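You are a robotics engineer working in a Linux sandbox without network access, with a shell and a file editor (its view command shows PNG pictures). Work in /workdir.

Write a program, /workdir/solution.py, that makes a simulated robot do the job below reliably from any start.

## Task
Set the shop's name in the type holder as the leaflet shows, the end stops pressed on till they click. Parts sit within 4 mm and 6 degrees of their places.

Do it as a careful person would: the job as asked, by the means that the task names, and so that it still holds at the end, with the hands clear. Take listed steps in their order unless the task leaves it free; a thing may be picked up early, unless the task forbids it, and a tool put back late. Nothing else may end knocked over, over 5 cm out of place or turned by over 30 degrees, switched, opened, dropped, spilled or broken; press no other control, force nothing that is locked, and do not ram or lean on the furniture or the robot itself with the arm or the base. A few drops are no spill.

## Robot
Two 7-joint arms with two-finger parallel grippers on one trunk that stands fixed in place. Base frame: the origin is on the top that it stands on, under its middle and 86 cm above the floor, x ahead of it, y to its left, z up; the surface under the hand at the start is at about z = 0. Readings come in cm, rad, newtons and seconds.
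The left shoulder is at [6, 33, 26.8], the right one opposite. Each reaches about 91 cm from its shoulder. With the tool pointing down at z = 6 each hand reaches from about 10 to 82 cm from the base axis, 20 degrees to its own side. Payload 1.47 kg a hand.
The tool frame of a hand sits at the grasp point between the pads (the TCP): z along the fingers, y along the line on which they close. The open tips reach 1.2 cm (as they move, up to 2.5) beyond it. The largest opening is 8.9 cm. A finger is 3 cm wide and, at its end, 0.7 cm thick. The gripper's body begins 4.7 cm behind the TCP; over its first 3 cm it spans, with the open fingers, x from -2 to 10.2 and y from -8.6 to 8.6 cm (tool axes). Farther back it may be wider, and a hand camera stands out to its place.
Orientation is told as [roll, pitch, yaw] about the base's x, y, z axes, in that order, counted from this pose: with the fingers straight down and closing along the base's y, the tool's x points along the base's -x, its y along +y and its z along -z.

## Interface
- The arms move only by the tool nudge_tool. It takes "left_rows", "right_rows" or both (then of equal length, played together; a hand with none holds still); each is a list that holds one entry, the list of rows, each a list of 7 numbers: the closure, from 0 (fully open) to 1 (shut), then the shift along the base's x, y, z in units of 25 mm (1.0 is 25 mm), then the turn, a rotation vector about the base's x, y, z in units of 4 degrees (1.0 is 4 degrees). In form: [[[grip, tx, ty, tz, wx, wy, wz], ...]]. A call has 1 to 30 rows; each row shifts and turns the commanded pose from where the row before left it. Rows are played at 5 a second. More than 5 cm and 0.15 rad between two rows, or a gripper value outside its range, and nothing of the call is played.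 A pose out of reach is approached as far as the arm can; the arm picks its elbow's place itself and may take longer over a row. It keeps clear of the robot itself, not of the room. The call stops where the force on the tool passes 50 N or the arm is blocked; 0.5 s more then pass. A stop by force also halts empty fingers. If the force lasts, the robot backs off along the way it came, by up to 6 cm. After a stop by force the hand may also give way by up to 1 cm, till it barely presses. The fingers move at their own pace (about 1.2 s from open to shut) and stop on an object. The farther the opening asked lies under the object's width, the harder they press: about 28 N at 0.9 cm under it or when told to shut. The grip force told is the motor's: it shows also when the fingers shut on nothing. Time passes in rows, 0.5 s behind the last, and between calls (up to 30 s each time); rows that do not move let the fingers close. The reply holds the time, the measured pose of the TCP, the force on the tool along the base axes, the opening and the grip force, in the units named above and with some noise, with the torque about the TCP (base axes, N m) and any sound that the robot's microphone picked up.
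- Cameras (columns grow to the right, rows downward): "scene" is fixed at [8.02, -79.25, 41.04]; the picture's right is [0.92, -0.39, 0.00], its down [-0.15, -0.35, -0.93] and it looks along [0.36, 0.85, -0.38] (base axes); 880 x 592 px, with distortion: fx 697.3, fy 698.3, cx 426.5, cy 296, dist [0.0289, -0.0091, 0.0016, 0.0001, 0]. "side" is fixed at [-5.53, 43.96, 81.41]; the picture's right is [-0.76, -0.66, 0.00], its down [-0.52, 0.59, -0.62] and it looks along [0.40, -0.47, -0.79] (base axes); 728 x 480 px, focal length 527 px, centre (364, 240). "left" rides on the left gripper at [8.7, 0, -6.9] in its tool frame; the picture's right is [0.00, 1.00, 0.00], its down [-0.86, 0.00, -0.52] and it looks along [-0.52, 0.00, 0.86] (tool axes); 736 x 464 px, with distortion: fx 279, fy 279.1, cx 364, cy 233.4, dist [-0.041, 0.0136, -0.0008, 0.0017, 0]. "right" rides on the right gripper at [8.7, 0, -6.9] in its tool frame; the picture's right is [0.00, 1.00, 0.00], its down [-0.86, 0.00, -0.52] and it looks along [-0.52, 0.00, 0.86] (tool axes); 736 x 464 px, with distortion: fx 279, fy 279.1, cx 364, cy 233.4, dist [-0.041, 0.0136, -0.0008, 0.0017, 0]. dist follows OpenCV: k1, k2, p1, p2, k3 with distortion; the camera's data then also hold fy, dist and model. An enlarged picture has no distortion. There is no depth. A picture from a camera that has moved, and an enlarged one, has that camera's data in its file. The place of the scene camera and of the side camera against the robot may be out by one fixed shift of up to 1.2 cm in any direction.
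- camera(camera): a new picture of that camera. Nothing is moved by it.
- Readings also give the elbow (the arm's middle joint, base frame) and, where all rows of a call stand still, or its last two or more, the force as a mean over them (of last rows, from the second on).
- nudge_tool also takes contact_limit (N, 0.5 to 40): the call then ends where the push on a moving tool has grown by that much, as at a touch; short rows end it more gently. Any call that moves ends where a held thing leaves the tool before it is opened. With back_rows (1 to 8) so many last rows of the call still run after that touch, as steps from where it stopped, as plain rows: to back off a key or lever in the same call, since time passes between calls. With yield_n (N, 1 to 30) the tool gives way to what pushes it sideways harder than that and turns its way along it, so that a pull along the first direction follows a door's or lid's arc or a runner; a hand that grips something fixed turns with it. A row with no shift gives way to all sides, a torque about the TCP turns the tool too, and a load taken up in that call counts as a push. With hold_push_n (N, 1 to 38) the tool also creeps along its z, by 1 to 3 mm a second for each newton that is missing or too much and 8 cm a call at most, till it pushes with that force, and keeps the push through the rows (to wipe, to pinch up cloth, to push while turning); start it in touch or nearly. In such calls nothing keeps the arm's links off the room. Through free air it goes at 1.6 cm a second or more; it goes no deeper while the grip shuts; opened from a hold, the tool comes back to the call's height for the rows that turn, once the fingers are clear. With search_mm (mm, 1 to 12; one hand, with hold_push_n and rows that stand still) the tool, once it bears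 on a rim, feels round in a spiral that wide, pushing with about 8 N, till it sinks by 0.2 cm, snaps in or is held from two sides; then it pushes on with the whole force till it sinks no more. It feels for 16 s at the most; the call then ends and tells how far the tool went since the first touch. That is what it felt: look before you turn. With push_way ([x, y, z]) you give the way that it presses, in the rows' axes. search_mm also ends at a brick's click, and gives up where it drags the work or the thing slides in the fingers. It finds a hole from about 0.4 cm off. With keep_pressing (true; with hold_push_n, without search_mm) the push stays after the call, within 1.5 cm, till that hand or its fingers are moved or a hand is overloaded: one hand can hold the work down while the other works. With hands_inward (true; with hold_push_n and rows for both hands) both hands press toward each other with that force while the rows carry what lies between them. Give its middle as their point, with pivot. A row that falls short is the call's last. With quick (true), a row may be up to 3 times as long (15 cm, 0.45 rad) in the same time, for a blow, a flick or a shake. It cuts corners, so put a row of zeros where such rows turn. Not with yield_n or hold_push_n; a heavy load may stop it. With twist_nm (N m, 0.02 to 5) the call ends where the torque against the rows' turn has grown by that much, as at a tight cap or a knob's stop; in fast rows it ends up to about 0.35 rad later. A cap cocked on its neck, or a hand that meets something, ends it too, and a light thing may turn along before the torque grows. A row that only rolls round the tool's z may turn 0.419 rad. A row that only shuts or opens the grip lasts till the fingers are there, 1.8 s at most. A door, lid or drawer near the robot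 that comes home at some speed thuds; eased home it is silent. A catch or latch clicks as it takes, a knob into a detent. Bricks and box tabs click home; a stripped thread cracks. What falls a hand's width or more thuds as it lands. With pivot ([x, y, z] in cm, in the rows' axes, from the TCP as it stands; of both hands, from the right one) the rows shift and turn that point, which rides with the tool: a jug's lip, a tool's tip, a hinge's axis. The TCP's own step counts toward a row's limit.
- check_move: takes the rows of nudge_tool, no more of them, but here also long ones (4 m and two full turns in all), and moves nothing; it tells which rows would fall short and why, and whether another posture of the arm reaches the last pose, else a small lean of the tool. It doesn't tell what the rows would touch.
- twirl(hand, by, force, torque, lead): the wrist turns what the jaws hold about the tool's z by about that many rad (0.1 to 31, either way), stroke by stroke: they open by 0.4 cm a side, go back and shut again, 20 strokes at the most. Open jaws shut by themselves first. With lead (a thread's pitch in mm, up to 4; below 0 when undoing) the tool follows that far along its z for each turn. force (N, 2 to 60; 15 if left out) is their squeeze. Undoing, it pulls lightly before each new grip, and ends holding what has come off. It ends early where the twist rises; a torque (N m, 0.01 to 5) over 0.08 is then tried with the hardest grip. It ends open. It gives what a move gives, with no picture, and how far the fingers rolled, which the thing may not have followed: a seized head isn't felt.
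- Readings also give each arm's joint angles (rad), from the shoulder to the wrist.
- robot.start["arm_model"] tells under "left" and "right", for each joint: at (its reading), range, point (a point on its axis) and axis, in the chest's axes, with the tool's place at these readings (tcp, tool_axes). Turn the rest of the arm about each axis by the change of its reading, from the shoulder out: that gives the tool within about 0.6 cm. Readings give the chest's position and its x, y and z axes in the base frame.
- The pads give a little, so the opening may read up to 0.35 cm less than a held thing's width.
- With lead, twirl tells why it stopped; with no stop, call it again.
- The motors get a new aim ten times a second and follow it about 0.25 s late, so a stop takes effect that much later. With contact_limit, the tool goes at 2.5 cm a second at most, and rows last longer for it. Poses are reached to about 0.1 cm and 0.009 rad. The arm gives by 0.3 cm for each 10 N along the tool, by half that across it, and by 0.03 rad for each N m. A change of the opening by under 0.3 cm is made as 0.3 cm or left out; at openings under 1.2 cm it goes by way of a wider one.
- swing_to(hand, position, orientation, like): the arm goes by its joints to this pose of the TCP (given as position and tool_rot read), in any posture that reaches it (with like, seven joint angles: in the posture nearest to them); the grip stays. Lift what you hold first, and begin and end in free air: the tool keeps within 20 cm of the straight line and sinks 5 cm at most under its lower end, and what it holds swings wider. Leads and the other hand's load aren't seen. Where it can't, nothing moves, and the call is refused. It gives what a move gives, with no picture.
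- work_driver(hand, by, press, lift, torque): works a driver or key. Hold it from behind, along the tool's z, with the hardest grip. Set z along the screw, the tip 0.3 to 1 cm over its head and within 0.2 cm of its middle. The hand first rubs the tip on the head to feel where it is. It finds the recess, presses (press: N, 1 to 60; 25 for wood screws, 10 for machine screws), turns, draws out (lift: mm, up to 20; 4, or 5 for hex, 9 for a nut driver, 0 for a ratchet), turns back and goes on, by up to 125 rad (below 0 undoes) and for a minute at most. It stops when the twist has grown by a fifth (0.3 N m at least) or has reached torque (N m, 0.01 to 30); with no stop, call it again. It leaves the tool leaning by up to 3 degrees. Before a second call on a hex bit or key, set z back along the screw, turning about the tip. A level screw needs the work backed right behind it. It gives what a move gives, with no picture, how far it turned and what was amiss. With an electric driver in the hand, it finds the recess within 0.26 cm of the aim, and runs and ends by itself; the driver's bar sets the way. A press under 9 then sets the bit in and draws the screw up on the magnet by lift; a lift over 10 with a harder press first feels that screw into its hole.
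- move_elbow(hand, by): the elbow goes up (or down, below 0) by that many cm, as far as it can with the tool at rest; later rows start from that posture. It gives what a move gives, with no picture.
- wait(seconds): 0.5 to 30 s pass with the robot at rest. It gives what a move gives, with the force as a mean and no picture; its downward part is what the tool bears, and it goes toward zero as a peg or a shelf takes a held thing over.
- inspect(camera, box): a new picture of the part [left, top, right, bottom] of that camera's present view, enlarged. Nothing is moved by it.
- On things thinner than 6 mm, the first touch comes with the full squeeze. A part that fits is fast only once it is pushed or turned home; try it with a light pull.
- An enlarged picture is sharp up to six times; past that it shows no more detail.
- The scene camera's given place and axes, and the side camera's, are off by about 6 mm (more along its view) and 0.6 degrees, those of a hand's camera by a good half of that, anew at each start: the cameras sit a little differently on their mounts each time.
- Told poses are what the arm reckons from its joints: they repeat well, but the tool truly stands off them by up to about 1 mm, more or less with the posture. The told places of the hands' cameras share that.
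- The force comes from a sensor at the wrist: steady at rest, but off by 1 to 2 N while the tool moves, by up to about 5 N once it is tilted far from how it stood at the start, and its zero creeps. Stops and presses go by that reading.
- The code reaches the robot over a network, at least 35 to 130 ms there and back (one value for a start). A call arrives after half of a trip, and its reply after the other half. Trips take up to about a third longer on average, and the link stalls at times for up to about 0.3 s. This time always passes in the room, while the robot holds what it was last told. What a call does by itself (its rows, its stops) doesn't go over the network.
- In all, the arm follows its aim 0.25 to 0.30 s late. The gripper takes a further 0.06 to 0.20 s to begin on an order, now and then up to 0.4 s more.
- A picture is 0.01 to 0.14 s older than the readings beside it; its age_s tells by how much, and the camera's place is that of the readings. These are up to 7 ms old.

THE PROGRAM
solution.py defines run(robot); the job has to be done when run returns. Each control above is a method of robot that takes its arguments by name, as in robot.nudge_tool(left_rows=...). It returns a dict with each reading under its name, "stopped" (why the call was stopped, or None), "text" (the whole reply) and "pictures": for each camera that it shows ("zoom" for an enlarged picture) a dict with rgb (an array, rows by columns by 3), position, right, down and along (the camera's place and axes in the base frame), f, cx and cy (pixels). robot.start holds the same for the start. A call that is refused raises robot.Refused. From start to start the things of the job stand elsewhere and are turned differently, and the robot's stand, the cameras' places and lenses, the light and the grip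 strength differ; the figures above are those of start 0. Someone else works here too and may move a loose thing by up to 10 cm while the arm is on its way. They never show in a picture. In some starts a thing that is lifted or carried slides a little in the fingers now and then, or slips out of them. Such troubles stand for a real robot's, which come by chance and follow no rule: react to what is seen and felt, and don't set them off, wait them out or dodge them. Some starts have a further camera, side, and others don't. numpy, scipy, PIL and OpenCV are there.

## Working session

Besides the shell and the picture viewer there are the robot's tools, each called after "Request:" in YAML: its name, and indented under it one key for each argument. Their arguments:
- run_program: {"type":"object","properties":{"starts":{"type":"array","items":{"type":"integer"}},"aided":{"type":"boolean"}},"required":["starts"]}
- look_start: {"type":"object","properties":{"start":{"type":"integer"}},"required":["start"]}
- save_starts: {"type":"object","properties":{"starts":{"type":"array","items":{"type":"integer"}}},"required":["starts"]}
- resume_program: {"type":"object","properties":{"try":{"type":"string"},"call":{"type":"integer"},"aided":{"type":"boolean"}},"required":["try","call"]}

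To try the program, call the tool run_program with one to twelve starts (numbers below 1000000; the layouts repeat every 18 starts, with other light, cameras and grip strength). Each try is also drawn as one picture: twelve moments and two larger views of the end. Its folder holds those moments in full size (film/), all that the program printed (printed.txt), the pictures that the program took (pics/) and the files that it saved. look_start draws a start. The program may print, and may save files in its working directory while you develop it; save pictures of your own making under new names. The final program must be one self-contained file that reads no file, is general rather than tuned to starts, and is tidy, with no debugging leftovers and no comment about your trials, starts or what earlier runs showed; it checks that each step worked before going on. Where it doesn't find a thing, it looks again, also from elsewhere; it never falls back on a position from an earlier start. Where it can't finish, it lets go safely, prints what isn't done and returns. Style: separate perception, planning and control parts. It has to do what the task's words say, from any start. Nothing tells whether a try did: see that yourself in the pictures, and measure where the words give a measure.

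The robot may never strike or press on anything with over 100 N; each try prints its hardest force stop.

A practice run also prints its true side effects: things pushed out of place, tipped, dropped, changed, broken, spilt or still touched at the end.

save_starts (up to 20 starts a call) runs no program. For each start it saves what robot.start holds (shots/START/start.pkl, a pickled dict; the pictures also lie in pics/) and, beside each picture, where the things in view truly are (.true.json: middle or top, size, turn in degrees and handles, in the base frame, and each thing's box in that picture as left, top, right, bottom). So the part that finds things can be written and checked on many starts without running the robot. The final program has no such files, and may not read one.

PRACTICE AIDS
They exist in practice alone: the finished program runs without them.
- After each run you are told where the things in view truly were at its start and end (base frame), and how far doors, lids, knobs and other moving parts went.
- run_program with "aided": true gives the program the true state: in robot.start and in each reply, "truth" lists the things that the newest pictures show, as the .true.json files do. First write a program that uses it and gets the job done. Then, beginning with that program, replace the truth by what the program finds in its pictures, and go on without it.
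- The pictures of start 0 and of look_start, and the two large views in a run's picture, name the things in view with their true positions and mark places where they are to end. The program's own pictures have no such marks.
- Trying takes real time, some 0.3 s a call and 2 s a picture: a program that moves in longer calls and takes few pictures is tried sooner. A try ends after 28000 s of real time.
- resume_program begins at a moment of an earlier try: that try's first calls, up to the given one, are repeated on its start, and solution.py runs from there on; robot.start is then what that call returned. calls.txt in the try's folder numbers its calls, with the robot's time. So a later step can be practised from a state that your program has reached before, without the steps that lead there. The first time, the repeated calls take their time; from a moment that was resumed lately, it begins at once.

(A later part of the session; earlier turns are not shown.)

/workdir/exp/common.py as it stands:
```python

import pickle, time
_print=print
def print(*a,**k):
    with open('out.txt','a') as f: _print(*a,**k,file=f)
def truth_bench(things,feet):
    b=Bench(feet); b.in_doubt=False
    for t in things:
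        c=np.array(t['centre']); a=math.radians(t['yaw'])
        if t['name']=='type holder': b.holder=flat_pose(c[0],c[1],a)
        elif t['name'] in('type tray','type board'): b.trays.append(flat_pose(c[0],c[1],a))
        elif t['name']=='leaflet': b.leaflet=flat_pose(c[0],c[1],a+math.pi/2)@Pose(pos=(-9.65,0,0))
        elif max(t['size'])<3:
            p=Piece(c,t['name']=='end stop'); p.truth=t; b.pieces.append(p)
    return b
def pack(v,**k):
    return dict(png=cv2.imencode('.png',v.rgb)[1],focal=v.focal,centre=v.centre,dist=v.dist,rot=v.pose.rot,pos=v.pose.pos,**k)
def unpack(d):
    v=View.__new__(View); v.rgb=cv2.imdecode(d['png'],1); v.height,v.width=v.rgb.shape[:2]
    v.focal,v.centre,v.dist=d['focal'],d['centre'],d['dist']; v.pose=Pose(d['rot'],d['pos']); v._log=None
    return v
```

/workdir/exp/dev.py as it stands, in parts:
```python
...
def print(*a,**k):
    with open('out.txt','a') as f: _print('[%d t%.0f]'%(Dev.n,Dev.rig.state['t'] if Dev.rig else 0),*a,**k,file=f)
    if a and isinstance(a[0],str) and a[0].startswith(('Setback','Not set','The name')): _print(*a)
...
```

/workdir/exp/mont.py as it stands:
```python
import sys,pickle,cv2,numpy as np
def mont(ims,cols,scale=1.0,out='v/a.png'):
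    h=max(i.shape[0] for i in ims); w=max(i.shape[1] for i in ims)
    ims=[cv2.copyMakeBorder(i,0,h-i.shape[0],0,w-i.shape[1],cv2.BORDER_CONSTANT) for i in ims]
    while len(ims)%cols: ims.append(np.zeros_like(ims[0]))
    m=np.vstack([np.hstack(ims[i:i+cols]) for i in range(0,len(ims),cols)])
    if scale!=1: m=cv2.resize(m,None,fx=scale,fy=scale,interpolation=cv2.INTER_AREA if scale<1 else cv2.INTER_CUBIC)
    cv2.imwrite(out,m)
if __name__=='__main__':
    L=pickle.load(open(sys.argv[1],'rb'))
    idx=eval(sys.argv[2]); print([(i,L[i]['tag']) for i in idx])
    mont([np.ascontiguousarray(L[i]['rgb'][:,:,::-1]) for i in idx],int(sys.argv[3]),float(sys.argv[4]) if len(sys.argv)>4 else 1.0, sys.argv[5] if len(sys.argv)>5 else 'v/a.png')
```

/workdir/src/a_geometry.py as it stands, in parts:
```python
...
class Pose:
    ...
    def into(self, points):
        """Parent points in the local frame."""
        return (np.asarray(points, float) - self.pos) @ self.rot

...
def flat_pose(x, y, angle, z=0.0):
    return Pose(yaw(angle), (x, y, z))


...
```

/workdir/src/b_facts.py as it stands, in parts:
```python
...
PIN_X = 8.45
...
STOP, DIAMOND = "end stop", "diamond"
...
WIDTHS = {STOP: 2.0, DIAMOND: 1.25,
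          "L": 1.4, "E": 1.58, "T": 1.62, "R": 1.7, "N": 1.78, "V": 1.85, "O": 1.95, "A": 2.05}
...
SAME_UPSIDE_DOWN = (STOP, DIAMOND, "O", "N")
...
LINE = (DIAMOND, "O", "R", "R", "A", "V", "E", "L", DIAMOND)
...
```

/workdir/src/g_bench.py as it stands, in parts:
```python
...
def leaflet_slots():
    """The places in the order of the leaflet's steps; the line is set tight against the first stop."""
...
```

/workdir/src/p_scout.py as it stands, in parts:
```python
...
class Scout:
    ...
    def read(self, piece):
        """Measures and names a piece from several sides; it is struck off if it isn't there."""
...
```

Request:
run_program:
  starts: [100,101,102,103,104,105,106,107,108,109]
  aided: false

```text
start 100: the program ran to its end; ended at 1963 s after 1055 calls; force stops 0; side effects: none; picture: runs/024_start100/film.png
truly, at the start (base frame, cm): type holder middle [29.1, -4.0, 1.7], turned 30.0 degrees; diamond type middle [16.3, 19.9, 1.1], turned 63.0 degrees; letter l type middle [26.7, -38.9, 2.2], turned 140.0 degrees; letter e type middle [32.0, 26.3, 2.3], turned -82.0 degrees; letter v type middle [18.3, 27.7, 1.1], turned 83.0 degrees; letter a type middle [27.1, -20.7, 2.2], turned -126.0 degrees; letter r type middle [32.9, 16.0, 0.9], turned -129.0 degrees; letter r type middle [34.1, -24.9, 0.9], turned 25.0 degrees; letter o type middle [21.2, 12.5, 2.3], turned -135.0 degrees; diamond type middle [18.7, -27.8, 1.2], turned 16.0 degrees; end stop middle [22.0, 33.5, 1.4], turned -7.0 degrees; end stop middle [19.1, -32.8, 1.0], turned -129.0 degrees; letter t type middle [28.9, 22.0, 2.2], turned -109.0 degrees; leaflet middle [60.4, -1.4, 13.3], turned -86.0 degrees; type tray middle [25.4, 20.4, 0.7], turned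 -109.0 degrees; letter n type middle [30.6, -31.0, 2.2], turned -68.0 degrees
truly, at the end (base frame, cm): type holder middle [29.1, -4.0, 1.7], turned 30.0 degrees; diamond type middle [23.2, -7.4, 3.4], turned 30.0 degrees; letter l type middle [24.5, -6.7, 3.4], turned 29.0 degrees; letter e type middle [25.8, -5.8, 3.4], turned 29.0 degrees; letter v type middle [27.3, -5.0, 3.4], turned 29.0 degrees; letter a type middle [29.0, -4.1, 3.4], turned 29.0 degrees; letter r type middle [32.1, -2.3, 3.4], turned 29.0 degrees; letter r type middle [30.6, -3.1, 3.4], turned 29.0 degrees; letter o type middle [33.7, -1.4, 3.4], turned -151.0 degrees; diamond type middle [35.0, -0.6, 3.4], turned 29.0 degrees; end stop middle [36.5, 0.2, 3.2], turned -151.0 degrees; end stop middle [21.7, -8.2, 3.2], turned -150.0 degrees; letter n type middle [30.6, -31.0, 2.2], turned -68.0 degrees; type board middle [27.0, -29.6, 0.7], turned -68.0 degrees; letter t type middle [28.9, 22.0, 2.2], turned -109.0 degrees; type tray middle [25.4, 20.4, 0.7], turned -109.0 degrees
Setback: the R slipped out.
Setback: the R slipped out on the way.
Setback: the V slipped out.
Setback: the V slipped out.
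Setback: the V slipped out on the way.
Setback: the V slipped out.
Setback: the L slipped out on the way.
Setback: the diamond slipped out on the way.
The name is set and both end stops have clicked.

start 101: the program ran to its end; ended at 777 s after 397 calls; force stops 0; side effects: none; picture: runs/024_start101/film.png
truly, at the start (base frame, cm): type holder middle [26.8, 1.1, 1.7], turned -59.0 degrees; diamond type middle [25.6, 25.7, 1.6], turned 171.0 degrees; letter l type middle [34.4, -24.2, 2.3], turned 130.0 degrees; letter e type middle [31.1, 19.1, 2.2], turned -36.0 degrees; letter v type middle [36.2, 21.6, 1.6], turned -137.0 degrees; letter a type middle [28.1, -34.1, 2.2], turned 77.0 degrees; letter r type middle [29.9, 24.2, 2.3], turned -177.0 degrees; letter r type middle [37.2, -38.5, 1.2], turned 64.0 degrees; letter o type middle [27.9, 34.9, 2.2], turned 7.0 degrees; diamond type middle [37.0, -17.7, 1.2], turned -10.0 degrees; end stop middle [34.4, 36.2, 2.2], turned -23.0 degrees; end stop middle [22.4, -29.5, 1.4], turned -54.0 degrees; leaflet middle [67.9, 1.1, 13.3], turned -90.0 degrees; letter t type middle [32.1, 30.4, 2.2], turned -94.0 degrees; letter n type middle [32.8, -28.9, 2.2], turned -90.0 degrees; type board middle [30.0, -26.2, 0.7], turned -90.0 degrees
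truly, at the end (base frame, cm): type holder middle [26.8, 1.1, 1.7], turned -59.0 degrees; diamond type middle [23.3, 6.9, 3.4], turned -59.0 degrees; letter l type middle [24.1, 5.6, 3.4], turned -59.0 degrees; letter e type middle [24.8, 4.3, 3.4], turned -59.0 degrees; letter v type middle [25.7, 2.9, 3.4], turned -59.0 degrees; letter a type middle [26.7, 1.2, 3.4], turned -59.0 degrees; letter r type middle [27.7, -0.4, 3.4], turned -58.0 degrees; letter r type middle [28.6, -1.8, 3.4], turned -58.0 degrees; letter o type middle [29.5, -3.4, 3.4], turned 122.0 degrees; diamond type middle [30.3, -4.8, 3.4], turned 122.0 degrees; end stop middle [31.2, -6.2, 3.2], turned -58.0 degrees; end stop middle [22.4, 8.4, 3.2], turned -59.0 degrees; letter t type middle [32.1, 30.4, 2.2], turned -94.0 degrees; letter n type middle [32.8, -28.9, 2.2], turned -90.0 degrees; type tray middle [29.1, 27.8, 0.7], turned -94.0 degrees; type board middle [30.0, -26.2, 0.7], turned -90.0 degrees
The name is set and both end stops have clicked.

start 102: the program ran to its end; ended at 801 s after 428 calls; force stops 0; side effects: none; picture: runs/024_start102/film.png
truly, at the start (base frame, cm): type holder middle [23.5, -13.6, 1.7], turned -3.0 degrees; diamond type middle [26.8, 25.8, 2.2], turned -83.0 degrees; letter l type middle [26.6, -40.2, 2.2], turned -6.0 degrees; letter e type middle [28.9, 11.2, 2.2], turned 110.0 degrees; letter v type middle [18.5, 13.8, 0.9], turned 62.0 degrees; letter a type middle [25.8, -34.9, 2.2], turned -161.0 degrees; letter r type middle [23.1, 4.0, 1.2], turned 115.0 degrees; letter r type middle [20.0, -24.3, 2.2], turned 89.0 degrees; letter o type middle [17.3, 17.2, 1.1], turned -42.0 degrees; diamond type middle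 [17.6, -48.0, 1.2], turned 0.0 degrees; end stop middle [33.6, 26.4, 1.0], turned -69.0 degrees; end stop middle [25.5, -24.7, 2.1], turned -134.0 degrees; letter n type middle [29.8, -33.6, 2.2], turned -71.0 degrees; type board middle [26.3, -31.9, 0.7], turned -71.0 degrees; leaflet middle [59.3, -13.1, 13.3], turned -97.0 degrees; letter t type middle [27.8, 21.0, 2.2], turned -75.0 degrees
truly, at the end (base frame, cm): type holder middle [23.5, -13.6, 1.7], turned -3.0 degrees; diamond type middle [30.3, -14.0, 3.4], turned 176.0 degrees; letter l type middle [18.2, -13.3, 3.4], turned -2.0 degrees; letter e type middle [19.7, -13.4, 3.4], turned -3.0 degrees; letter v type middle [21.4, -13.5, 3.4], turned -3.0 degrees; letter a type middle [23.3, -13.6, 3.4], turned -3.0 degrees; letter r type middle [26.9, -13.8, 3.4], turned -4.0 degrees; letter r type middle [25.2, -13.7, 3.4], turned -3.0 degrees; letter o type middle [28.7, -13.9, 3.4], turned 176.0 degrees; diamond type middle [16.7, -13.2, 3.4], turned -1.0 degrees; end stop middle [32.0, -14.0, 3.2], turned 176.0 degrees; end stop middle [15.0, -13.2, 3.2], turned -3.0 degrees; letter n type middle [29.8, -33.6, 2.2], turned -71.0 degrees; type board middle [26.3, -31.9, 0.7], turned -71.0 degrees; letter t type middle [27.8, 21.0, 2.2], turned -75.0 degrees; type tray middle [25.8, 17.7, 0.7], turned -75.0 degrees
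The name is set and both end stops have clicked.

start 103: the program ran to its end; ended at 1231 s after 627 calls; force stops 0; side effects: none; picture: runs/024_start103/film.png
truly, at the start (base frame, cm): type holder middle [35.0, -5.6, 1.7], turned 106.0 degrees; diamond type middle [33.2, 7.8, 0.6], turned 91.0 degrees; letter l type middle [32.2, -40.8, 2.4], turned 102.0 degrees; letter e type middle [29.2, 13.3, 2.4], turned 117.0 degrees; letter v type middle [25.6, 14.2, 2.3], turned -76.0 degrees; letter a type middle [37.2, -23.9, 1.1], turned -91.0 degrees; letter r type middle [21.5, 23.4, 0.9], turned -39.0 degrees; letter r type middle [28.7, -43.0, 2.3], turned 145.0 degrees; letter o type middle [38.2, 29.9, 1.1], turned 105.0 degrees; diamond type middle [34.6, -28.9, 2.4], turned 95.0 degrees; end stop middle [37.4, 15.2, 1.0], turned 1.0 degrees; end stop middle [30.0, -27.0, 2.2], turned 53.0 degrees; leaflet middle [62.7, -15.8, 13.3], turned -90.0 degrees; letter t type middle [32.8, 23.9, 2.2], turned -90.0 degrees; letter n type middle [34.4, -36.2, 2.2], turned -75.0 degrees; type tray middle [30.0, 21.2, 0.7], turned -90.0 degrees
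truly, at the end (base frame, cm): type holder middle [35.0, -5.6, 1.7], turned 106.0 degrees; diamond type middle [36.8, -12.2, 3.4], turned -74.0 degrees; letter l type middle [36.4, -10.8, 3.4], turned 106.0 degrees; letter e type middle [36.0, -9.2, 3.4], turned 106.0 degrees; letter v type middle [35.6, -7.6, 3.4], turned 106.0 degrees; letter a type middle [35.0, -5.7, 3.4], turned 106.0 degrees; letter r type middle [34.5, -3.9, 3.4], turned 106.0 degrees; letter r type middle [34.0, -2.3, 3.4], turned 106.0 degrees; letter o type middle [33.5, -0.5, 3.4], turned 106.0 degrees; diamond type middle [33.1, 1.0, 3.4], turned -74.0 degrees; end stop middle [32.6, 2.5, 3.2], turned -74.0 degrees; end stop middle [37.3, -13.7, 3.2], turned 106.0 degrees; letter n type middle [34.4, -36.2, 2.2], turned -75.0 degrees; type board middle [31.0, -34.3, 0.7], turned -75.0 degrees; letter t type middle [32.8, 23.9, 2.2], turned -90.0 degrees; type tray middle [30.0, 21.2, 0.7], turned -90.0 degrees
Setback: the diamond slipped out.
The name is set and both end stops have clicked.

start 104: the program ran to its end; ended at 1143 s after 571 calls; force stops 0; side effects: none; picture: runs/024_start104/film.png
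truly, at the start (base frame, cm): type holder middle [30.6, 2.8, 1.7], turned -150.0 degrees; diamond type middle [26.9, 27.6, 1.8], turned -90.0 degrees; letter l type middle [28.9, -25.2, 2.2], turned 92.0 degrees; letter e type middle [38.5, 29.6, 0.8], turned 139.0 degrees; letter v type middle [33.2, 18.0, 2.2], turned -10.0 degrees; letter a type middle [31.7, -20.2, 2.3], turned 38.0 degrees; letter r type middle [23.6, 12.4, 0.9], turned -129.0 degrees; letter r type middle [28.4, -34.2, 1.2], turned -22.0 degrees; letter o type middle [31.8, 40.5, 1.0], turned -106.0 degrees; diamond type middle [24.0, -33.4, 2.2], turned -83.0 degrees; end stop middle [33.5, 23.6, 2.0], turned -117.0 degrees; end stop middle [23.9, -22.2, 2.0], turned 22.0 degrees; letter t type middle [32.8, 28.9, 2.2], turned -90.0 degrees; type tray middle [30.0, 26.2, 0.7], turned -90.0 degrees; leaflet middle [63.6, 0.5, 13.3], turned -84.0 degrees; letter n type middle [26.0, -29.1, 2.2], turned -115.0 degrees
truly, at the end (base frame, cm): type holder middle [30.6, 2.8, 1.7], turned -150.0 degrees; diamond type middle [36.3, 6.1, 3.4], turned 30.0 degrees; letter l type middle [35.2, 5.4, 3.4], turned -150.0 degrees; letter e type middle [33.9, 4.7, 3.4], turned -150.0 degrees; letter v type middle [32.4, 3.9, 3.4], turned -150.0 degrees; letter a type middle [30.7, 2.9, 3.4], turned -150.0 degrees; letter r type middle [29.1, 2.0, 3.4], turned -150.0 degrees; letter r type middle [27.6, 1.1, 3.4], turned -150.0 degrees; letter o type middle [26.0, 0.2, 3.4], turned 30.0 degrees; diamond type middle [24.7, -0.6, 3.4], turned 30.0 degrees; end stop middle [37.9, 7.1, 3.2], turned -150.0 degrees; end stop middle [23.3, -1.4, 3.2], turned 30.0 degrees; letter t type middle [32.8, 28.9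, 2.2], turned -90.0 degrees; letter n type middle [26.0, -29.1, 2.2], turned -115.0 degrees; type tray middle [30.0, 26.2, 0.7], turned -90.0 degrees; type board middle [24.6, -25.5, 0.7], turned -115.0 degrees
Setback: the R slipped out.
Setback: the diamond slipped out on the way.
The name is set and both end stops have clicked.

start 105: the program ran to its end; ended at 1039 s after 551 calls; force stops 0; side effects: none; picture: runs/024_start105/film.png
truly, at the start (base frame, cm): type holder middle [21.8, 0.7, 1.7], turned 118.0 degrees; diamond type middle [27.4, 19.5, 2.2], turned 123.0 degrees; letter l type middle [20.3, -16.0, 1.2], turned 0.0 degrees; letter e type middle [21.0, 24.1, 2.2], turned -174.0 degrees; letter v type middle [27.2, 24.3, 2.2], turned 46.0 degrees; letter a type middle [26.0, -36.2, 2.4], turned 100.0 degrees; letter r type middle [32.2, 17.7, 1.2], turned 165.0 degrees; letter r type middle [18.2, -32.4, 1.5], turned 108.0 degrees; letter o type middle [33.5, 29.9, 1.0], turned 180.0 degrees; diamond type middle [31.0, -38.3, 2.4], turned -157.0 degrees; end stop middle [17.4, 20.3, 1.4], turned -124.0 degrees; end stop middle [26.0, -25.4, 2.2], turned 45.0 degrees; leaflet middle [57.3, -0.8, 13.3], turned -97.0 degrees; letter t type middle [27.8, 28.9, 2.2], turned -90.0 degrees; type tray middle [25.0, 26.2, 0.7], turned -90.0 degrees; letter n type middle [28.8, -31.6, 2.2], turned -96.0 degrees
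truly, at the end (base frame, cm): type holder middle [21.8, 0.7, 1.7], turned 118.0 degrees; diamond type middle [18.5, 6.7, 3.4], turned 119.0 degrees; letter l type middle [24.3, -3.9, 3.4], turned 118.0 degrees; letter e type middle [23.6, -2.6, 3.4], turned 119.0 degrees; letter v type middle [22.8, -1.1, 3.4], turned 119.0 degrees; letter a type middle [21.8, 0.6, 3.4], turned 119.0 degrees; letter r type middle [20.2, 3.8, 3.4], turned 119.0 degrees; letter r type middle [21.0, 2.3, 3.4], turned 119.0 degrees; letter o type middle [19.3, 5.3, 3.4], turned 119.0 degrees; diamond type middle [25.0, -5.2, 3.4], turned 118.0 degrees; end stop middle [25.8, -6.7, 3.2], turned 118.0 degrees; end stop middle [17.8, 8.2, 3.2], turned -61.0 degrees; letter n type middle [28.8, -31.6, 2.2], turned -96.0 degrees; letter t type middle [27.8, 28.9, 2.2], turned -90.0 degrees; type board middle [26.2, -28.7, 0.7], turned -96.0 degrees; type tray middle [25.0, 26.2, 0.7], turned -90.0 degrees
Setback: the end stop stands a quarter turn from how it looked.
Setback: the O slipped out.
Setback: the diamond slipped out on the way.
The name is set and both end stops have clicked.

start 106: the program ran to its end; ended at 1074 s after 562 calls; force stops 0; side effects: none; picture: runs/024_start106/film.png
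truly, at the start (base frame, cm): type holder middle [34.2, -1.1, 1.7], turned 100.0 degrees; diamond type middle [23.8, 38.6, 1.2], turned -53.0 degrees; letter l type middle [23.5, -17.9, 0.7], turned -34.0 degrees; letter e type middle [36.8, 27.7, 1.2], turned -2.0 degrees; letter v type middle [32.3, 34.2, 2.2], turned -6.0 degrees; letter a type middle [36.9, -35.7, 2.4], turned 167.0 degrees; letter r type middle [22.4, 13.7, 0.9], turned -18.0 degrees; letter r type middle [33.4, -18.4, 2.2], turned 37.0 degrees; letter o type middle [30.7, 17.5, 2.2], turned 76.0 degrees; diamond type middle [23.3, -29.0, 0.6], turned -168.0 degrees; end stop middle [21.7, 24.7, 1.0], turned 177.0 degrees; end stop middle [28.1, -33.1, 2.0], turned 68.0 degrees; letter n type middle [34.2, -28.9, 2.2], turned -91.0 degrees; letter t type middle [32.7, 29.0, 2.2], turned -94.0 degrees; type board middle [31.5, -26.2, 0.7], turned -91.0 degrees; type tray middle [29.8, 26.5, 0.7], turned -94.0 degrees
truly, at the end (base frame, cm): type holder middle [34.2, -1.1, 1.7], turned 100.0 degrees; diamond type middle [33.0, 5.7, 3.4], turned 100.0 degrees; letter l type middle [35.2, -6.3, 3.4], turned 100.0 degrees; letter e type middle [34.9, -4.8, 3.4], turned 100.0 degrees; letter v type middle [34.6, -3.1, 3.4], turned 100.0 degrees; letter a type middle [34.2, -1.2, 3.4], turned 100.0 degrees; letter r type middle [33.9, 0.6, 3.4], turned 100.0 degrees; letter r type middle [33.6, 2.3, 3.4], turned 100.0 degrees; letter o type middle [33.2, 4.1, 3.4], turned 100.0 degrees; diamond type middle [35.4, -7.7, 3.4], turned -82.0 degrees; end stop middle [35.7, -9.4, 3.2], turned -79.0 degrees; end stop middle [32.7, 7.2, 3.2], turned 100.0 degrees; letter t type middle [32.7, 29.0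, 2.2], turned -94.0 degrees; letter n type middle [34.2, -28.9, 2.2], turned -91.0 degrees; type tray middle [29.8, 26.5, 0.7], turned -94.0 degrees; type board middle [31.5, -26.2, 0.7], turned -91.0 degrees
Setback: the end stop isn't where it was seen.
Setback: the R slipped out on the way.
The name is set and both end stops have clicked.

start 107: the program ran to its end; ended at 1049 s after 533 calls; force stops 0; side effects: none; picture: runs/024_start107/film.png
truly, at the start (base frame, cm): type holder middle [31.0, 0.0, 1.7], turned -90.0 degrees; diamond type middle [37.5, 36.7, 1.2], turned 8.0 degrees; letter l type middle [22.3, -39.5, 0.7], turned -56.0 degrees; letter e type middle [33.4, 34.5, 2.2], turned -85.0 degrees; letter v type middle [22.5, 23.6, 0.9], turned -158.0 degrees; letter a type middle [38.1, -27.2, 1.0], turned -157.0 degrees; letter r type middle [36.4, 23.1, 2.4], turned 152.0 degrees; letter r type middle [25.6, -17.2, 2.2], turned 8.0 degrees; letter o type middle [28.8, 34.8, 2.2], turned -172.0 degrees; diamond type middle [21.7, -28.9, 1.2], turned 74.0 degrees; end stop middle [23.1, 34.7, 1.4], turned 106.0 degrees; end stop middle [30.3, -18.6, 2.0], turned 1.0 degrees; leaflet middle [64.6, -6.4, 13.3], turned -82.0 degrees; letter t type middle [33.9, 29.1, 2.2], turned -85.0 degrees; type tray middle [31.3, 26.2, 0.7], turned -85.0 degrees; letter n type middle [32.0, -28.9, 2.2], turned -89.0 degrees
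truly, at the end (base frame, cm): type holder middle [31.0, 0.0, 1.7], turned -90.0 degrees; diamond type middle [31.0, -6.9, 3.4], turned 90.0 degrees; letter l type middle [31.0, 5.3, 3.4], turned -90.0 degrees; letter e type middle [31.0, 3.8, 3.4], turned -90.0 degrees; letter v type middle [31.0, 2.1, 3.4], turned -90.0 degrees; letter a type middle [31.0, 0.1, 3.4], turned -90.0 degrees; letter r type middle [31.0, -1.7, 3.4], turned -90.0 degrees; letter r type middle [31.0, -3.4, 3.4], turned -90.0 degrees; letter o type middle [31.0, -5.3, 3.4], turned -90.0 degrees; diamond type middle [31.0, 6.6, 3.4], turned 90.0 degrees; end stop middle [31.0, 8.5, 3.2], turned -89.0 degrees; end stop middle [31.0, -8.5, 3.2], turned 90.0 degrees; letter t type middle [33.9, 29.1, 2.2], turned -85.0 degrees; letter n type middle [32.0, -28.9, 2.2], turned -89.0 degrees; type tray middle [31.3, 26.2, 0.7], turned -85.0 degrees; type board middle [29.2, -26.2, 0.7], turned -89.0 degrees
Setback: the A slipped out on the way.
Setback: the A slipped out.
The name is set and both end stops have clicked.

start 108: the program ran to its end; ended at 1042 s after 550 calls; force stops 0; side effects: none; picture: runs/024_start108/film.png
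truly, at the start (base frame, cm): type holder middle [28.7, -2.6, 1.7], turned -48.0 degrees; diamond type middle [36.6, 32.0, 1.2], turned -170.0 degrees; letter l type middle [24.4, -35.2, 1.2], turned -145.0 degrees; letter e type middle [21.7, 27.9, 0.8], turned -129.0 degrees; letter v type middle [31.3, 21.9, 2.3], turned -18.0 degrees; letter a type middle [31.6, -35.4, 2.3], turned 30.0 degrees; letter r type middle [21.5, 16.4, 1.1], turned 95.0 degrees; letter r type middle [31.2, -16.2, 0.9], turned -139.0 degrees; letter o type middle [21.0, 34.0, 1.0], turned -49.0 degrees; diamond type middle [37.4, -28.4, 1.5], turned 128.0 degrees; end stop middle [27.1, 33.6, 2.0], turned -50.0 degrees; end stop middle [34.5, -23.1, 1.4], turned -74.0 degrees; leaflet middle [62.3, -6.1, 13.3], turned -83.0 degrees; letter t type middle [32.7, 27.5, 2.2], turned -86.0 degrees; type tray middle [30.0, 24.6, 0.7], turned -87.0 degrees; letter n type middle [32.4, -29.1, 2.2], turned -61.0 degrees
truly, at the end (base frame, cm): type holder middle [28.7, -2.6, 1.7], turned -48.0 degrees; diamond type middle [33.3, -7.7, 3.4], turned -49.0 degrees; letter l type middle [25.1, 1.5, 3.4], turned -47.0 degrees; letter e type middle [26.2, 0.2, 3.4], turned -49.0 degrees; letter v type middle [27.3, -1.0, 3.4], turned -49.0 degrees; letter a type middle [28.6, -2.5, 3.4], turned -49.0 degrees; letter r type middle [31.0, -5.1, 3.4], turned -49.0 degrees; letter r type middle [29.8, -3.9, 3.4], turned -49.0 degrees; letter o type middle [32.2, -6.5, 3.4], turned 131.0 degrees; diamond type middle [24.1, 2.5, 3.4], turned 131.0 degrees; end stop middle [34.3, -8.9, 3.2], turned -49.0 degrees; end stop middle [23.1, 3.7, 3.2], turned -48.0 degrees; letter n type middle [32.4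, -29.1, 2.2], turned -61.0 degrees; letter t type middle [32.7, 27.5, 2.2], turned -86.0 degrees; type board middle [28.6, -28.2, 0.7], turned -61.0 degrees; type tray middle [30.0, 24.6, 0.7], turned -87.0 degrees
Setback: the E slipped out on the way.
The name is set and both end stops have clicked.

start 109: the program ran to its end; ended at 1081 s after 561 calls; force stops 0; side effects: none; picture: runs/024_start109/film.png
truly, at the start (base frame, cm): type holder middle [30.3, -2.5, 1.7], turned 20.0 degrees; diamond type middle [37.5, 40.0, 1.1], turned 114.0 degrees; letter l type middle [22.7, -18.8, 1.2], turned -100.0 degrees; letter e type middle [27.8, 35.3, 2.2], turned -120.0 degrees; letter v type middle [24.0, 25.2, 1.5], turned 72.0 degrees; letter a type middle [32.8, -11.9, 1.0], turned -120.0 degrees; letter r type middle [21.7, 34.0, 0.9], turned 49.0 degrees; letter r type middle [21.5, -22.1, 0.9], turned 130.0 degrees; letter o type middle [27.9, 30.0, 2.2], turned -78.0 degrees; diamond type middle [29.4, -38.9, 1.2], turned -2.0 degrees; end stop middle [35.9, 19.5, 2.0], turned -101.0 degrees; end stop middle [33.3, -18.9, 2.0], turned -84.0 degrees; letter t type middle [33.4, 31.1, 2.2], turned -78.0 degrees; type tray middle [31.2, 27.9, 0.7], turned -78.0 degrees; leaflet middle [63.3, -7.4, 13.3], turned -91.0 degrees; letter n type middle [32.8, -28.9, 2.2], turned -90.0 degrees
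truly, at the end (base frame, cm): type holder middle [30.3, -2.5, 1.7], turned 20.0 degrees; diamond type middle [23.9, -4.8, 3.4], turned 20.0 degrees; letter l type middle [25.3, -4.3, 3.4], turned 20.0 degrees; letter e type middle [26.7, -3.8, 3.4], turned 20.0 degrees; letter v type middle [28.3, -3.2, 3.4], turned 20.0 degrees; letter a type middle [30.2, -2.6, 3.4], turned 20.0 degrees; letter r type middle [32.0, -2.0, 3.4], turned 20.0 degrees; letter r type middle [33.5, -1.4, 3.4], turned 20.0 degrees; letter o type middle [35.3, -0.7, 3.4], turned -160.0 degrees; diamond type middle [36.8, -0.3, 3.4], turned -160.0 degrees; end stop middle [38.3, 0.3, 3.2], turned -160.0 degrees; end stop middle [22.3, -5.4, 3.2], turned 20.0 degrees; letter t type middle [33.4, 31.1, 2.2], turned -78.0 degrees; letter n type middle [32.8, -28.9, 2.2], turned -90.0 degrees; type tray middle [31.2, 27.9, 0.7], turned -78.0 degrees; type board middle [30.0, -26.2, 0.7], turned -90.0 degrees
The name is set and both end stops have clicked.
```

```bash
cd /workdir && cmp solution.py runs/024_start100/solution.py && echo same; ls runs/024_start100 runs/024_start100/film; cat runs/024_start100/printed.txt | cut -c1-200 | tail -4; tail -3 runs/024_start100/calls.txt; ls runs/024_start100/pics | sort -n | tail -4; grep -l "truly" -r runs/024_start100 | head -3; ls v | head -40; ls shots/0/pics
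```

```text
same
runs/024_start100:
calls.txt
film
film.png
pics
printed.txt
solution.py

runs/024_start100/film:
00_0s.png
01_52s.png
02_102s.png
03_175s.png
04_275s.png
05_423s.png
06_689s.png
07_854s.png
08_1055s.png
09_1305s.png
10_1608s.png
11_1963s.png
Setback: the V slipped out.
Setback: the L slipped out on the way.
Setback: the diamond slipped out on the way.
The name is set and both end stops have clicked.
1045 1957.5 s inspect
1046 1958.3 s swing_to
1047 1963.5 s swing_to
1117_zoom.json
1117_zoom.png
1121_zoom.json
1121_zoom.png
a.png
arm.png
b.png
bench0.pkl
bench1.pkl
bench10.pkl
bench11.pkl
bench2.pkl
bench3.pkl
bench4.pkl
bench5.pkl
bench6.pkl
bench7.pkl
bench8.pkl
bench9.pkl
fits.pkl
glyphs.pkl
p0.txt
p1.txt
p2.txt
sw.png
000_left.json
000_left.png
000_left.true.json
000_right.json
000_right.png
000_right.true.json
000_scene.json
000_scene.png
000_scene.true.json
000_side.json
000_side.png
000_side.true.json
```

View /workdir/runs/024_start107/film.png

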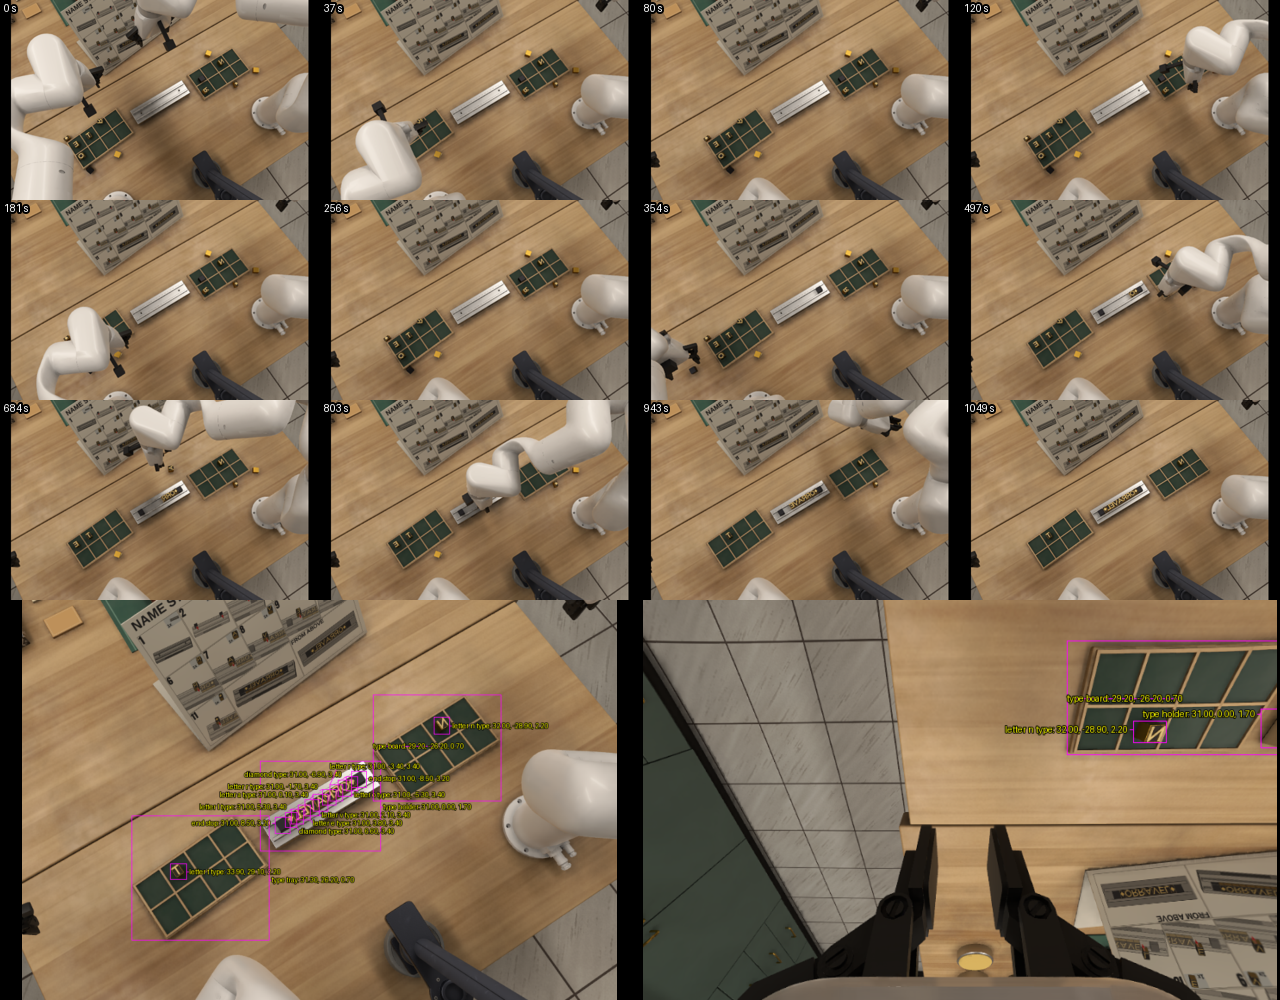

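```bash
cd /workdir && cat > exp/t_final.py <<'E'
exec(open('/workdir/exp/base.py').read())
import os
# holder; then d L E V A R R O d S S as told (x, y, turn); all told heights were 3.4 (type) and 3.2 (stops)
T={100:"29.1 -4.0 30|23.2 -7.4 30|24.5 -6.7 29|25.8 -5.8 29|27.3 -5.0 29|29.0 -4.1 29|32.1 -2.3 29|30.6 -3.1 29|33.7 -1.4 -151|35.0 -0.6 29|36.5 0.2 -151|21.7 -8.2 -150",
101:"26.8 1.1 -59|23.3 6.9 -59|24.1 5.6 -59|24.8 4.3 -59|25.7 2.9 -59|26.7 1.2 -59|27.7 -0.4 -58|28.6 -1.8 -58|29.5 -3.4 122|30.3 -4.8 122|31.2 -6.2 -58|22.4 8.4 -59",
102:"23.5 -13.6 -3|30.3 -14.0 176|18.2 -13.3 -2|19.7 -13.4 -3|21.4 -13.5 -3|23.3 -13.6 -3|26.9 -13.8 -4|25.2 -13.7 -3|28.7 -13.9 176|16.7 -13.2 -1|32.0 -14.0 176|15.0 -13.2 -3",
103:"35.0 -5.6 106|36.8 -12.2 -74|36.4 -10.8 106|36.0 -9.2 106|35.6 -7.6 106|35.0 -5.7 106|34.5 -3.9 106|34.0 -2.3 106|33.5 -0.5 106|33.1 1.0 -74|32.6 2.5 -74|37.3 -13.7 106",
104:"30.6 2.8 -150|36.3 6.1 30|35.2 5.4 -150|33.9 4.7 -150|32.4 3.9 -150|30.7 2.9 -150|29.1 2.0 -150|27.6 1.1 -150|26.0 0.2 30|24.7 -0.6 30|37.9 7.1 -150|23.3 -1.4 30",
105:"21.8 0.7 118|18.5 6.7 119|24.3 -3.9 118|23.6 -2.6 119|22.8 -1.1 119|21.8 0.6 119|20.2 3.8 119|21.0 2.3 119|19.3 5.3 119|25.0 -5.2 118|25.8 -6.7 118|17.8 8.2 -61",
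106:"34.2 -1.1 100|33.0 5.7 100|35.2 -6.3 100|34.9 -4.8 100|34.6 -3.1 100|34.2 -1.2 100|33.9 0.6 100|33.6 2.3 100|33.2 4.1 100|35.4 -7.7 -82|35.7 -9.4 -79|32.7 7.2 100",
107:"31.0 0.0 -90|31.0 -6.9 90|31.0 5.3 -90|31.0 3.8 -90|31.0 2.1 -90|31.0 0.1 -90|31.0 -1.7 -90|31.0 -3.4 -90|31.0 -5.3 -90|31.0 6.6 90|31.0 8.5 -89|31.0 -8.5 90",
108:"28.7 -2.6 -48|33.3 -7.7 -49|25.1 1.5 -47|26.2 0.2 -49|27.3 -1.0 -49|28.6 -2.5 -49|31.0 -5.1 -49|29.8 -3.9 -49|32.2 -6.5 131|24.1 2.5 131|34.3 -8.9 -49|23.1 3.7 -48",
109:"30.3 -2.5 20|23.9 -4.8 20|25.3 -4.3 20|26.7 -3.8 20|28.3 -3.2 20|30.2 -2.6 20|32.0 -2.0 20|33.5 -1.4 20|35.3 -0.7 -160|36.8 -0.3 -160|38.3 0.3 -160|22.3 -5.4 20"}
names=[DIAMOND,*"LEVARRO",DIAMOND,STOP,STOP]
slots=leaflet_slots(); slack=2*PIN_X-2-sum(WIDTHS[n] for n in LINE)
for s,txt in T.items():
    R=np.array([r.split() for r in txt.split('|')],float); H=flat_pose(*R[0,:2],math.radians(R[0,2])); out=[]
    P=[(H.into((x,y,0)),n,a-R[0,2]) for (x,y,a),n in zip(R[1:],names)]
    order=[n[0] for p,n,a in sorted(P,key=lambda t:-t[0][0])]
    # places: the line centred between the stops
    off=[min(math.hypot(p[0]-(q.x-(n!=STOP)*slack/2),p[1]) for q in slots if q.name==n) for p,n,a in P]
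    ang=[abs((a+90)%180-90) if n in SAME_UPSIDE_DOWN else abs((a+180)%360-180) for p,n,a in P]
    print(s,''.join(order),'worst %.1f mm %.0f deg'%(10*max(off),max(ang)))
ims=[]
for s in T:
    d='/workdir/runs/024_start%d/pics/'%s; f=sorted((f for f in os.listdir(d) if f.endswith('zoom.png')),key=lambda f:int(f.split('_')[0]))[-1]
    ims.append(cv2.resize(cv2.imread(d+f),(420,265),interpolation=cv2.INTER_AREA))
for f in ('000_side','000_scene'):
    j=[t for t in json.load(open('/workdir/shots/17/pics/%s.true.json'%f))['things'] if t['name']=='leaflet']
    if j: print(f,j[0].get('box'))
mont(ims,3)
E
python3 exp/t_final.py; ls runs/002_start1/pics runs/003_start0/pics | head -40 | tr '\n' ' '
```

```text
100 edORRAVELde worst 1.9 mm 1 deg
101 edORRAVELde worst 1.7 mm 1 deg
102 edORRAVELde worst 1.2 mm 2 deg
103 edORRAVELde worst 1.9 mm 0 deg
104 edORRAVELde worst 1.5 mm 0 deg
105 edORRAVELde worst 1.9 mm 1 deg
106 edORRAVELde worst 1.8 mm 2 deg
107 edORRAVELde worst 1.6 mm 1 deg
108 edORRAVELde worst 1.7 mm 1 deg
109 edORRAVELde worst 2.0 mm 0 deg
000_side [64, 442, 475, 480]
000_scene [609, 133, 882, 464]
runs/002_start1/pics: 000_left.json 000_left.png 000_right.json 000_right.png 000_scene.json 000_scene.png 000_side.json 000_side.png  runs/003_start0/pics: 000_left.json 000_left.png 000_right.json 000_right.png 000_scene.json 000_scene.png 000_side.json 000_side.png 001_zoom.json 001_zoom.png 003_right.json 003_right.png 004_zoom.json 004_zoom.png 005_zoom.json 005_zoom.png 006_zoom.json 006_zoom.png 007_zoom.json 007_zoom.png 009_right.json 009_right.png 010_zoom.json 010_zoom.png 013_right.json 013_right.png 014_zoom.json 014_zoom.png 016_left.json 
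```

View /workdir/v/a.png

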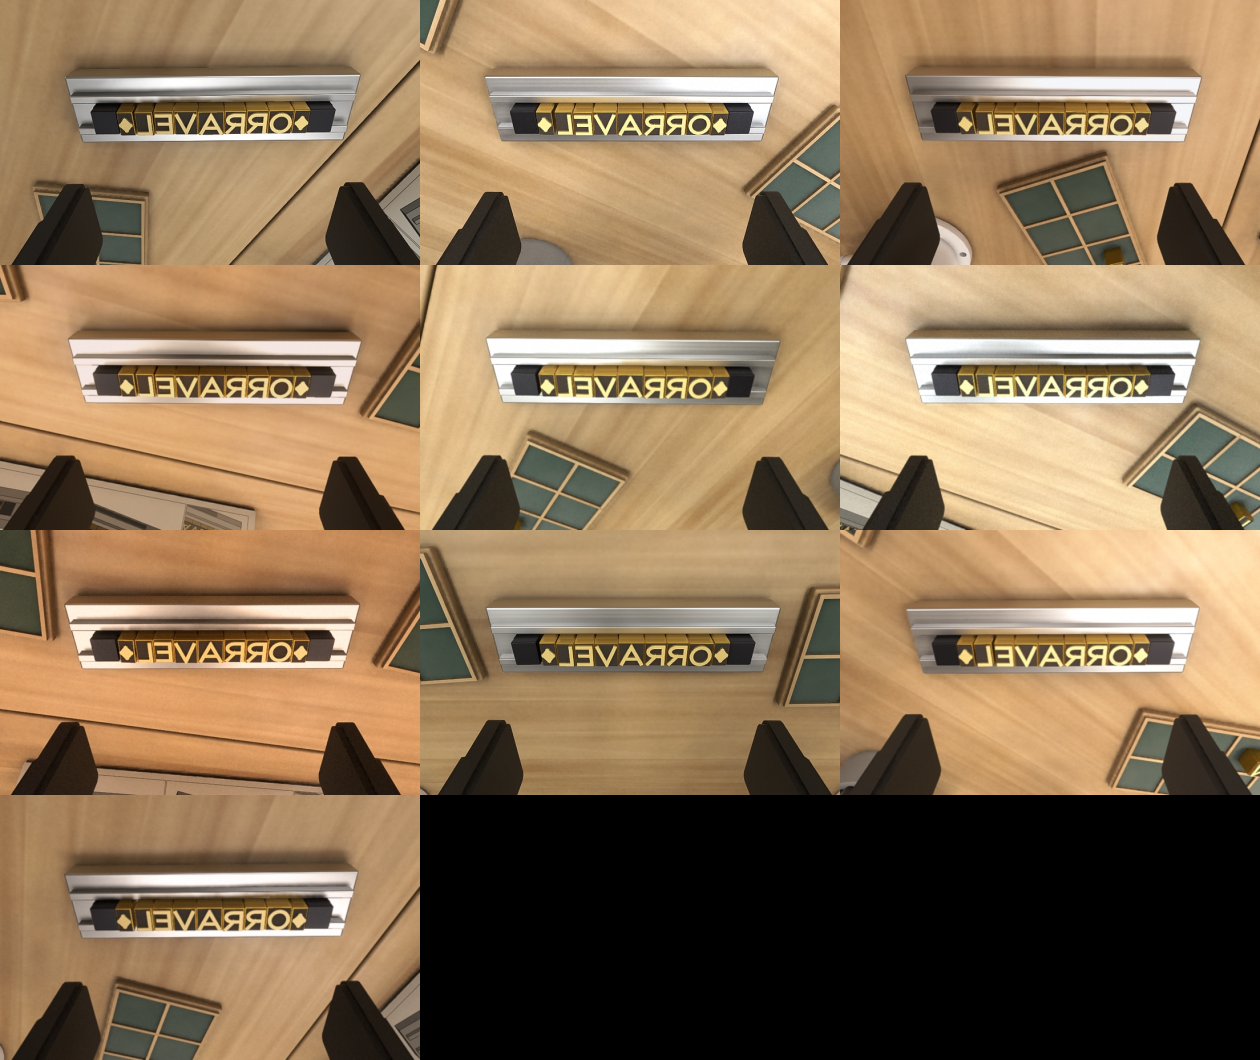

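```bash
cd /workdir && python3 - <<'E'
import cv2,sys
sys.path.insert(0,'exp')
from mont import mont
ims=[cv2.imread('runs/003_start0/pics/%s_zoom.png'%n) for n in ('004','005','006','007')]
mont(ims,2,0.9)
E
```

```text
(no output)
```

View /workdir/v/a.png

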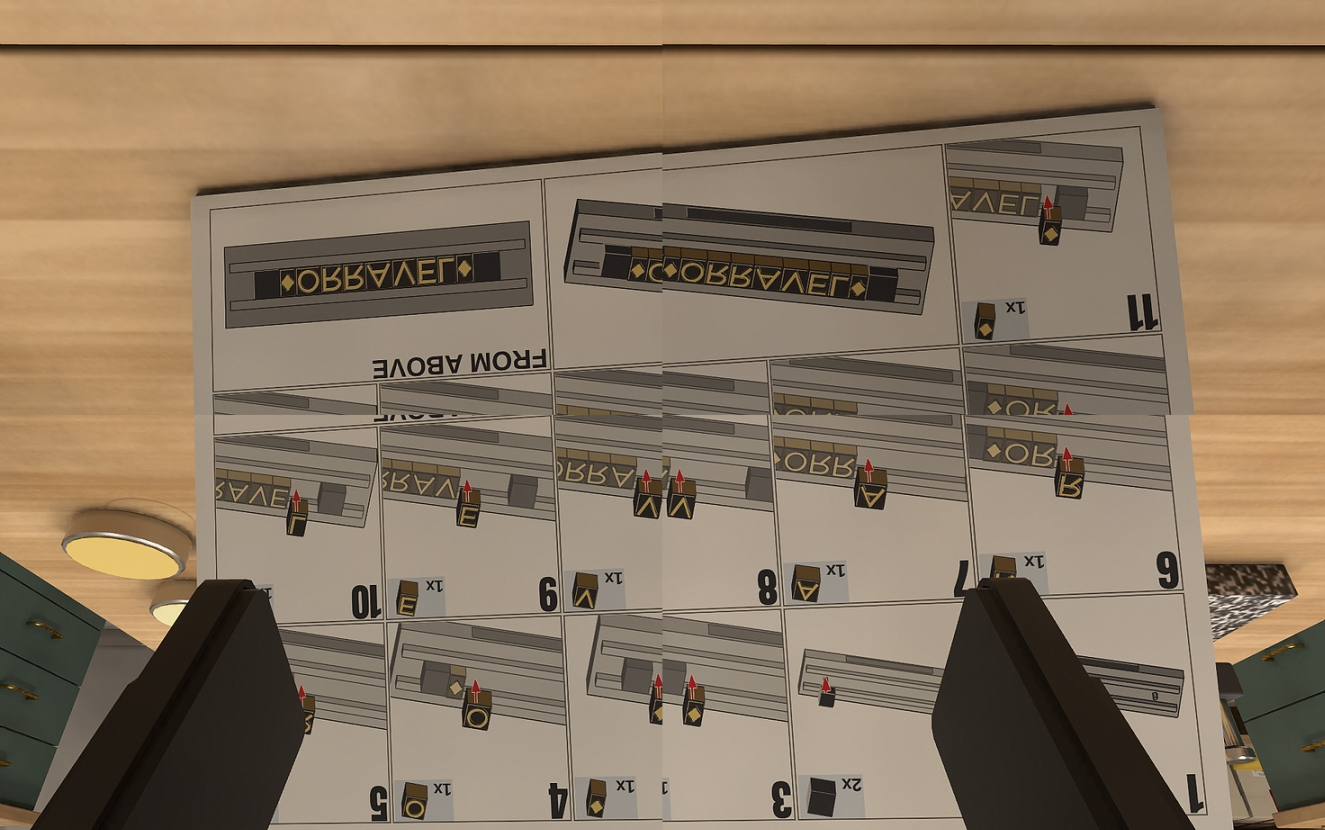

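```bash
cd /workdir
grep -h "slipped" runs/024_start*/printed.txt | wc -l; grep -l "slipped" runs/024_start*/printed.txt | wc -l; cp solution.py v/solution_024.py
```

```text
17
7
```

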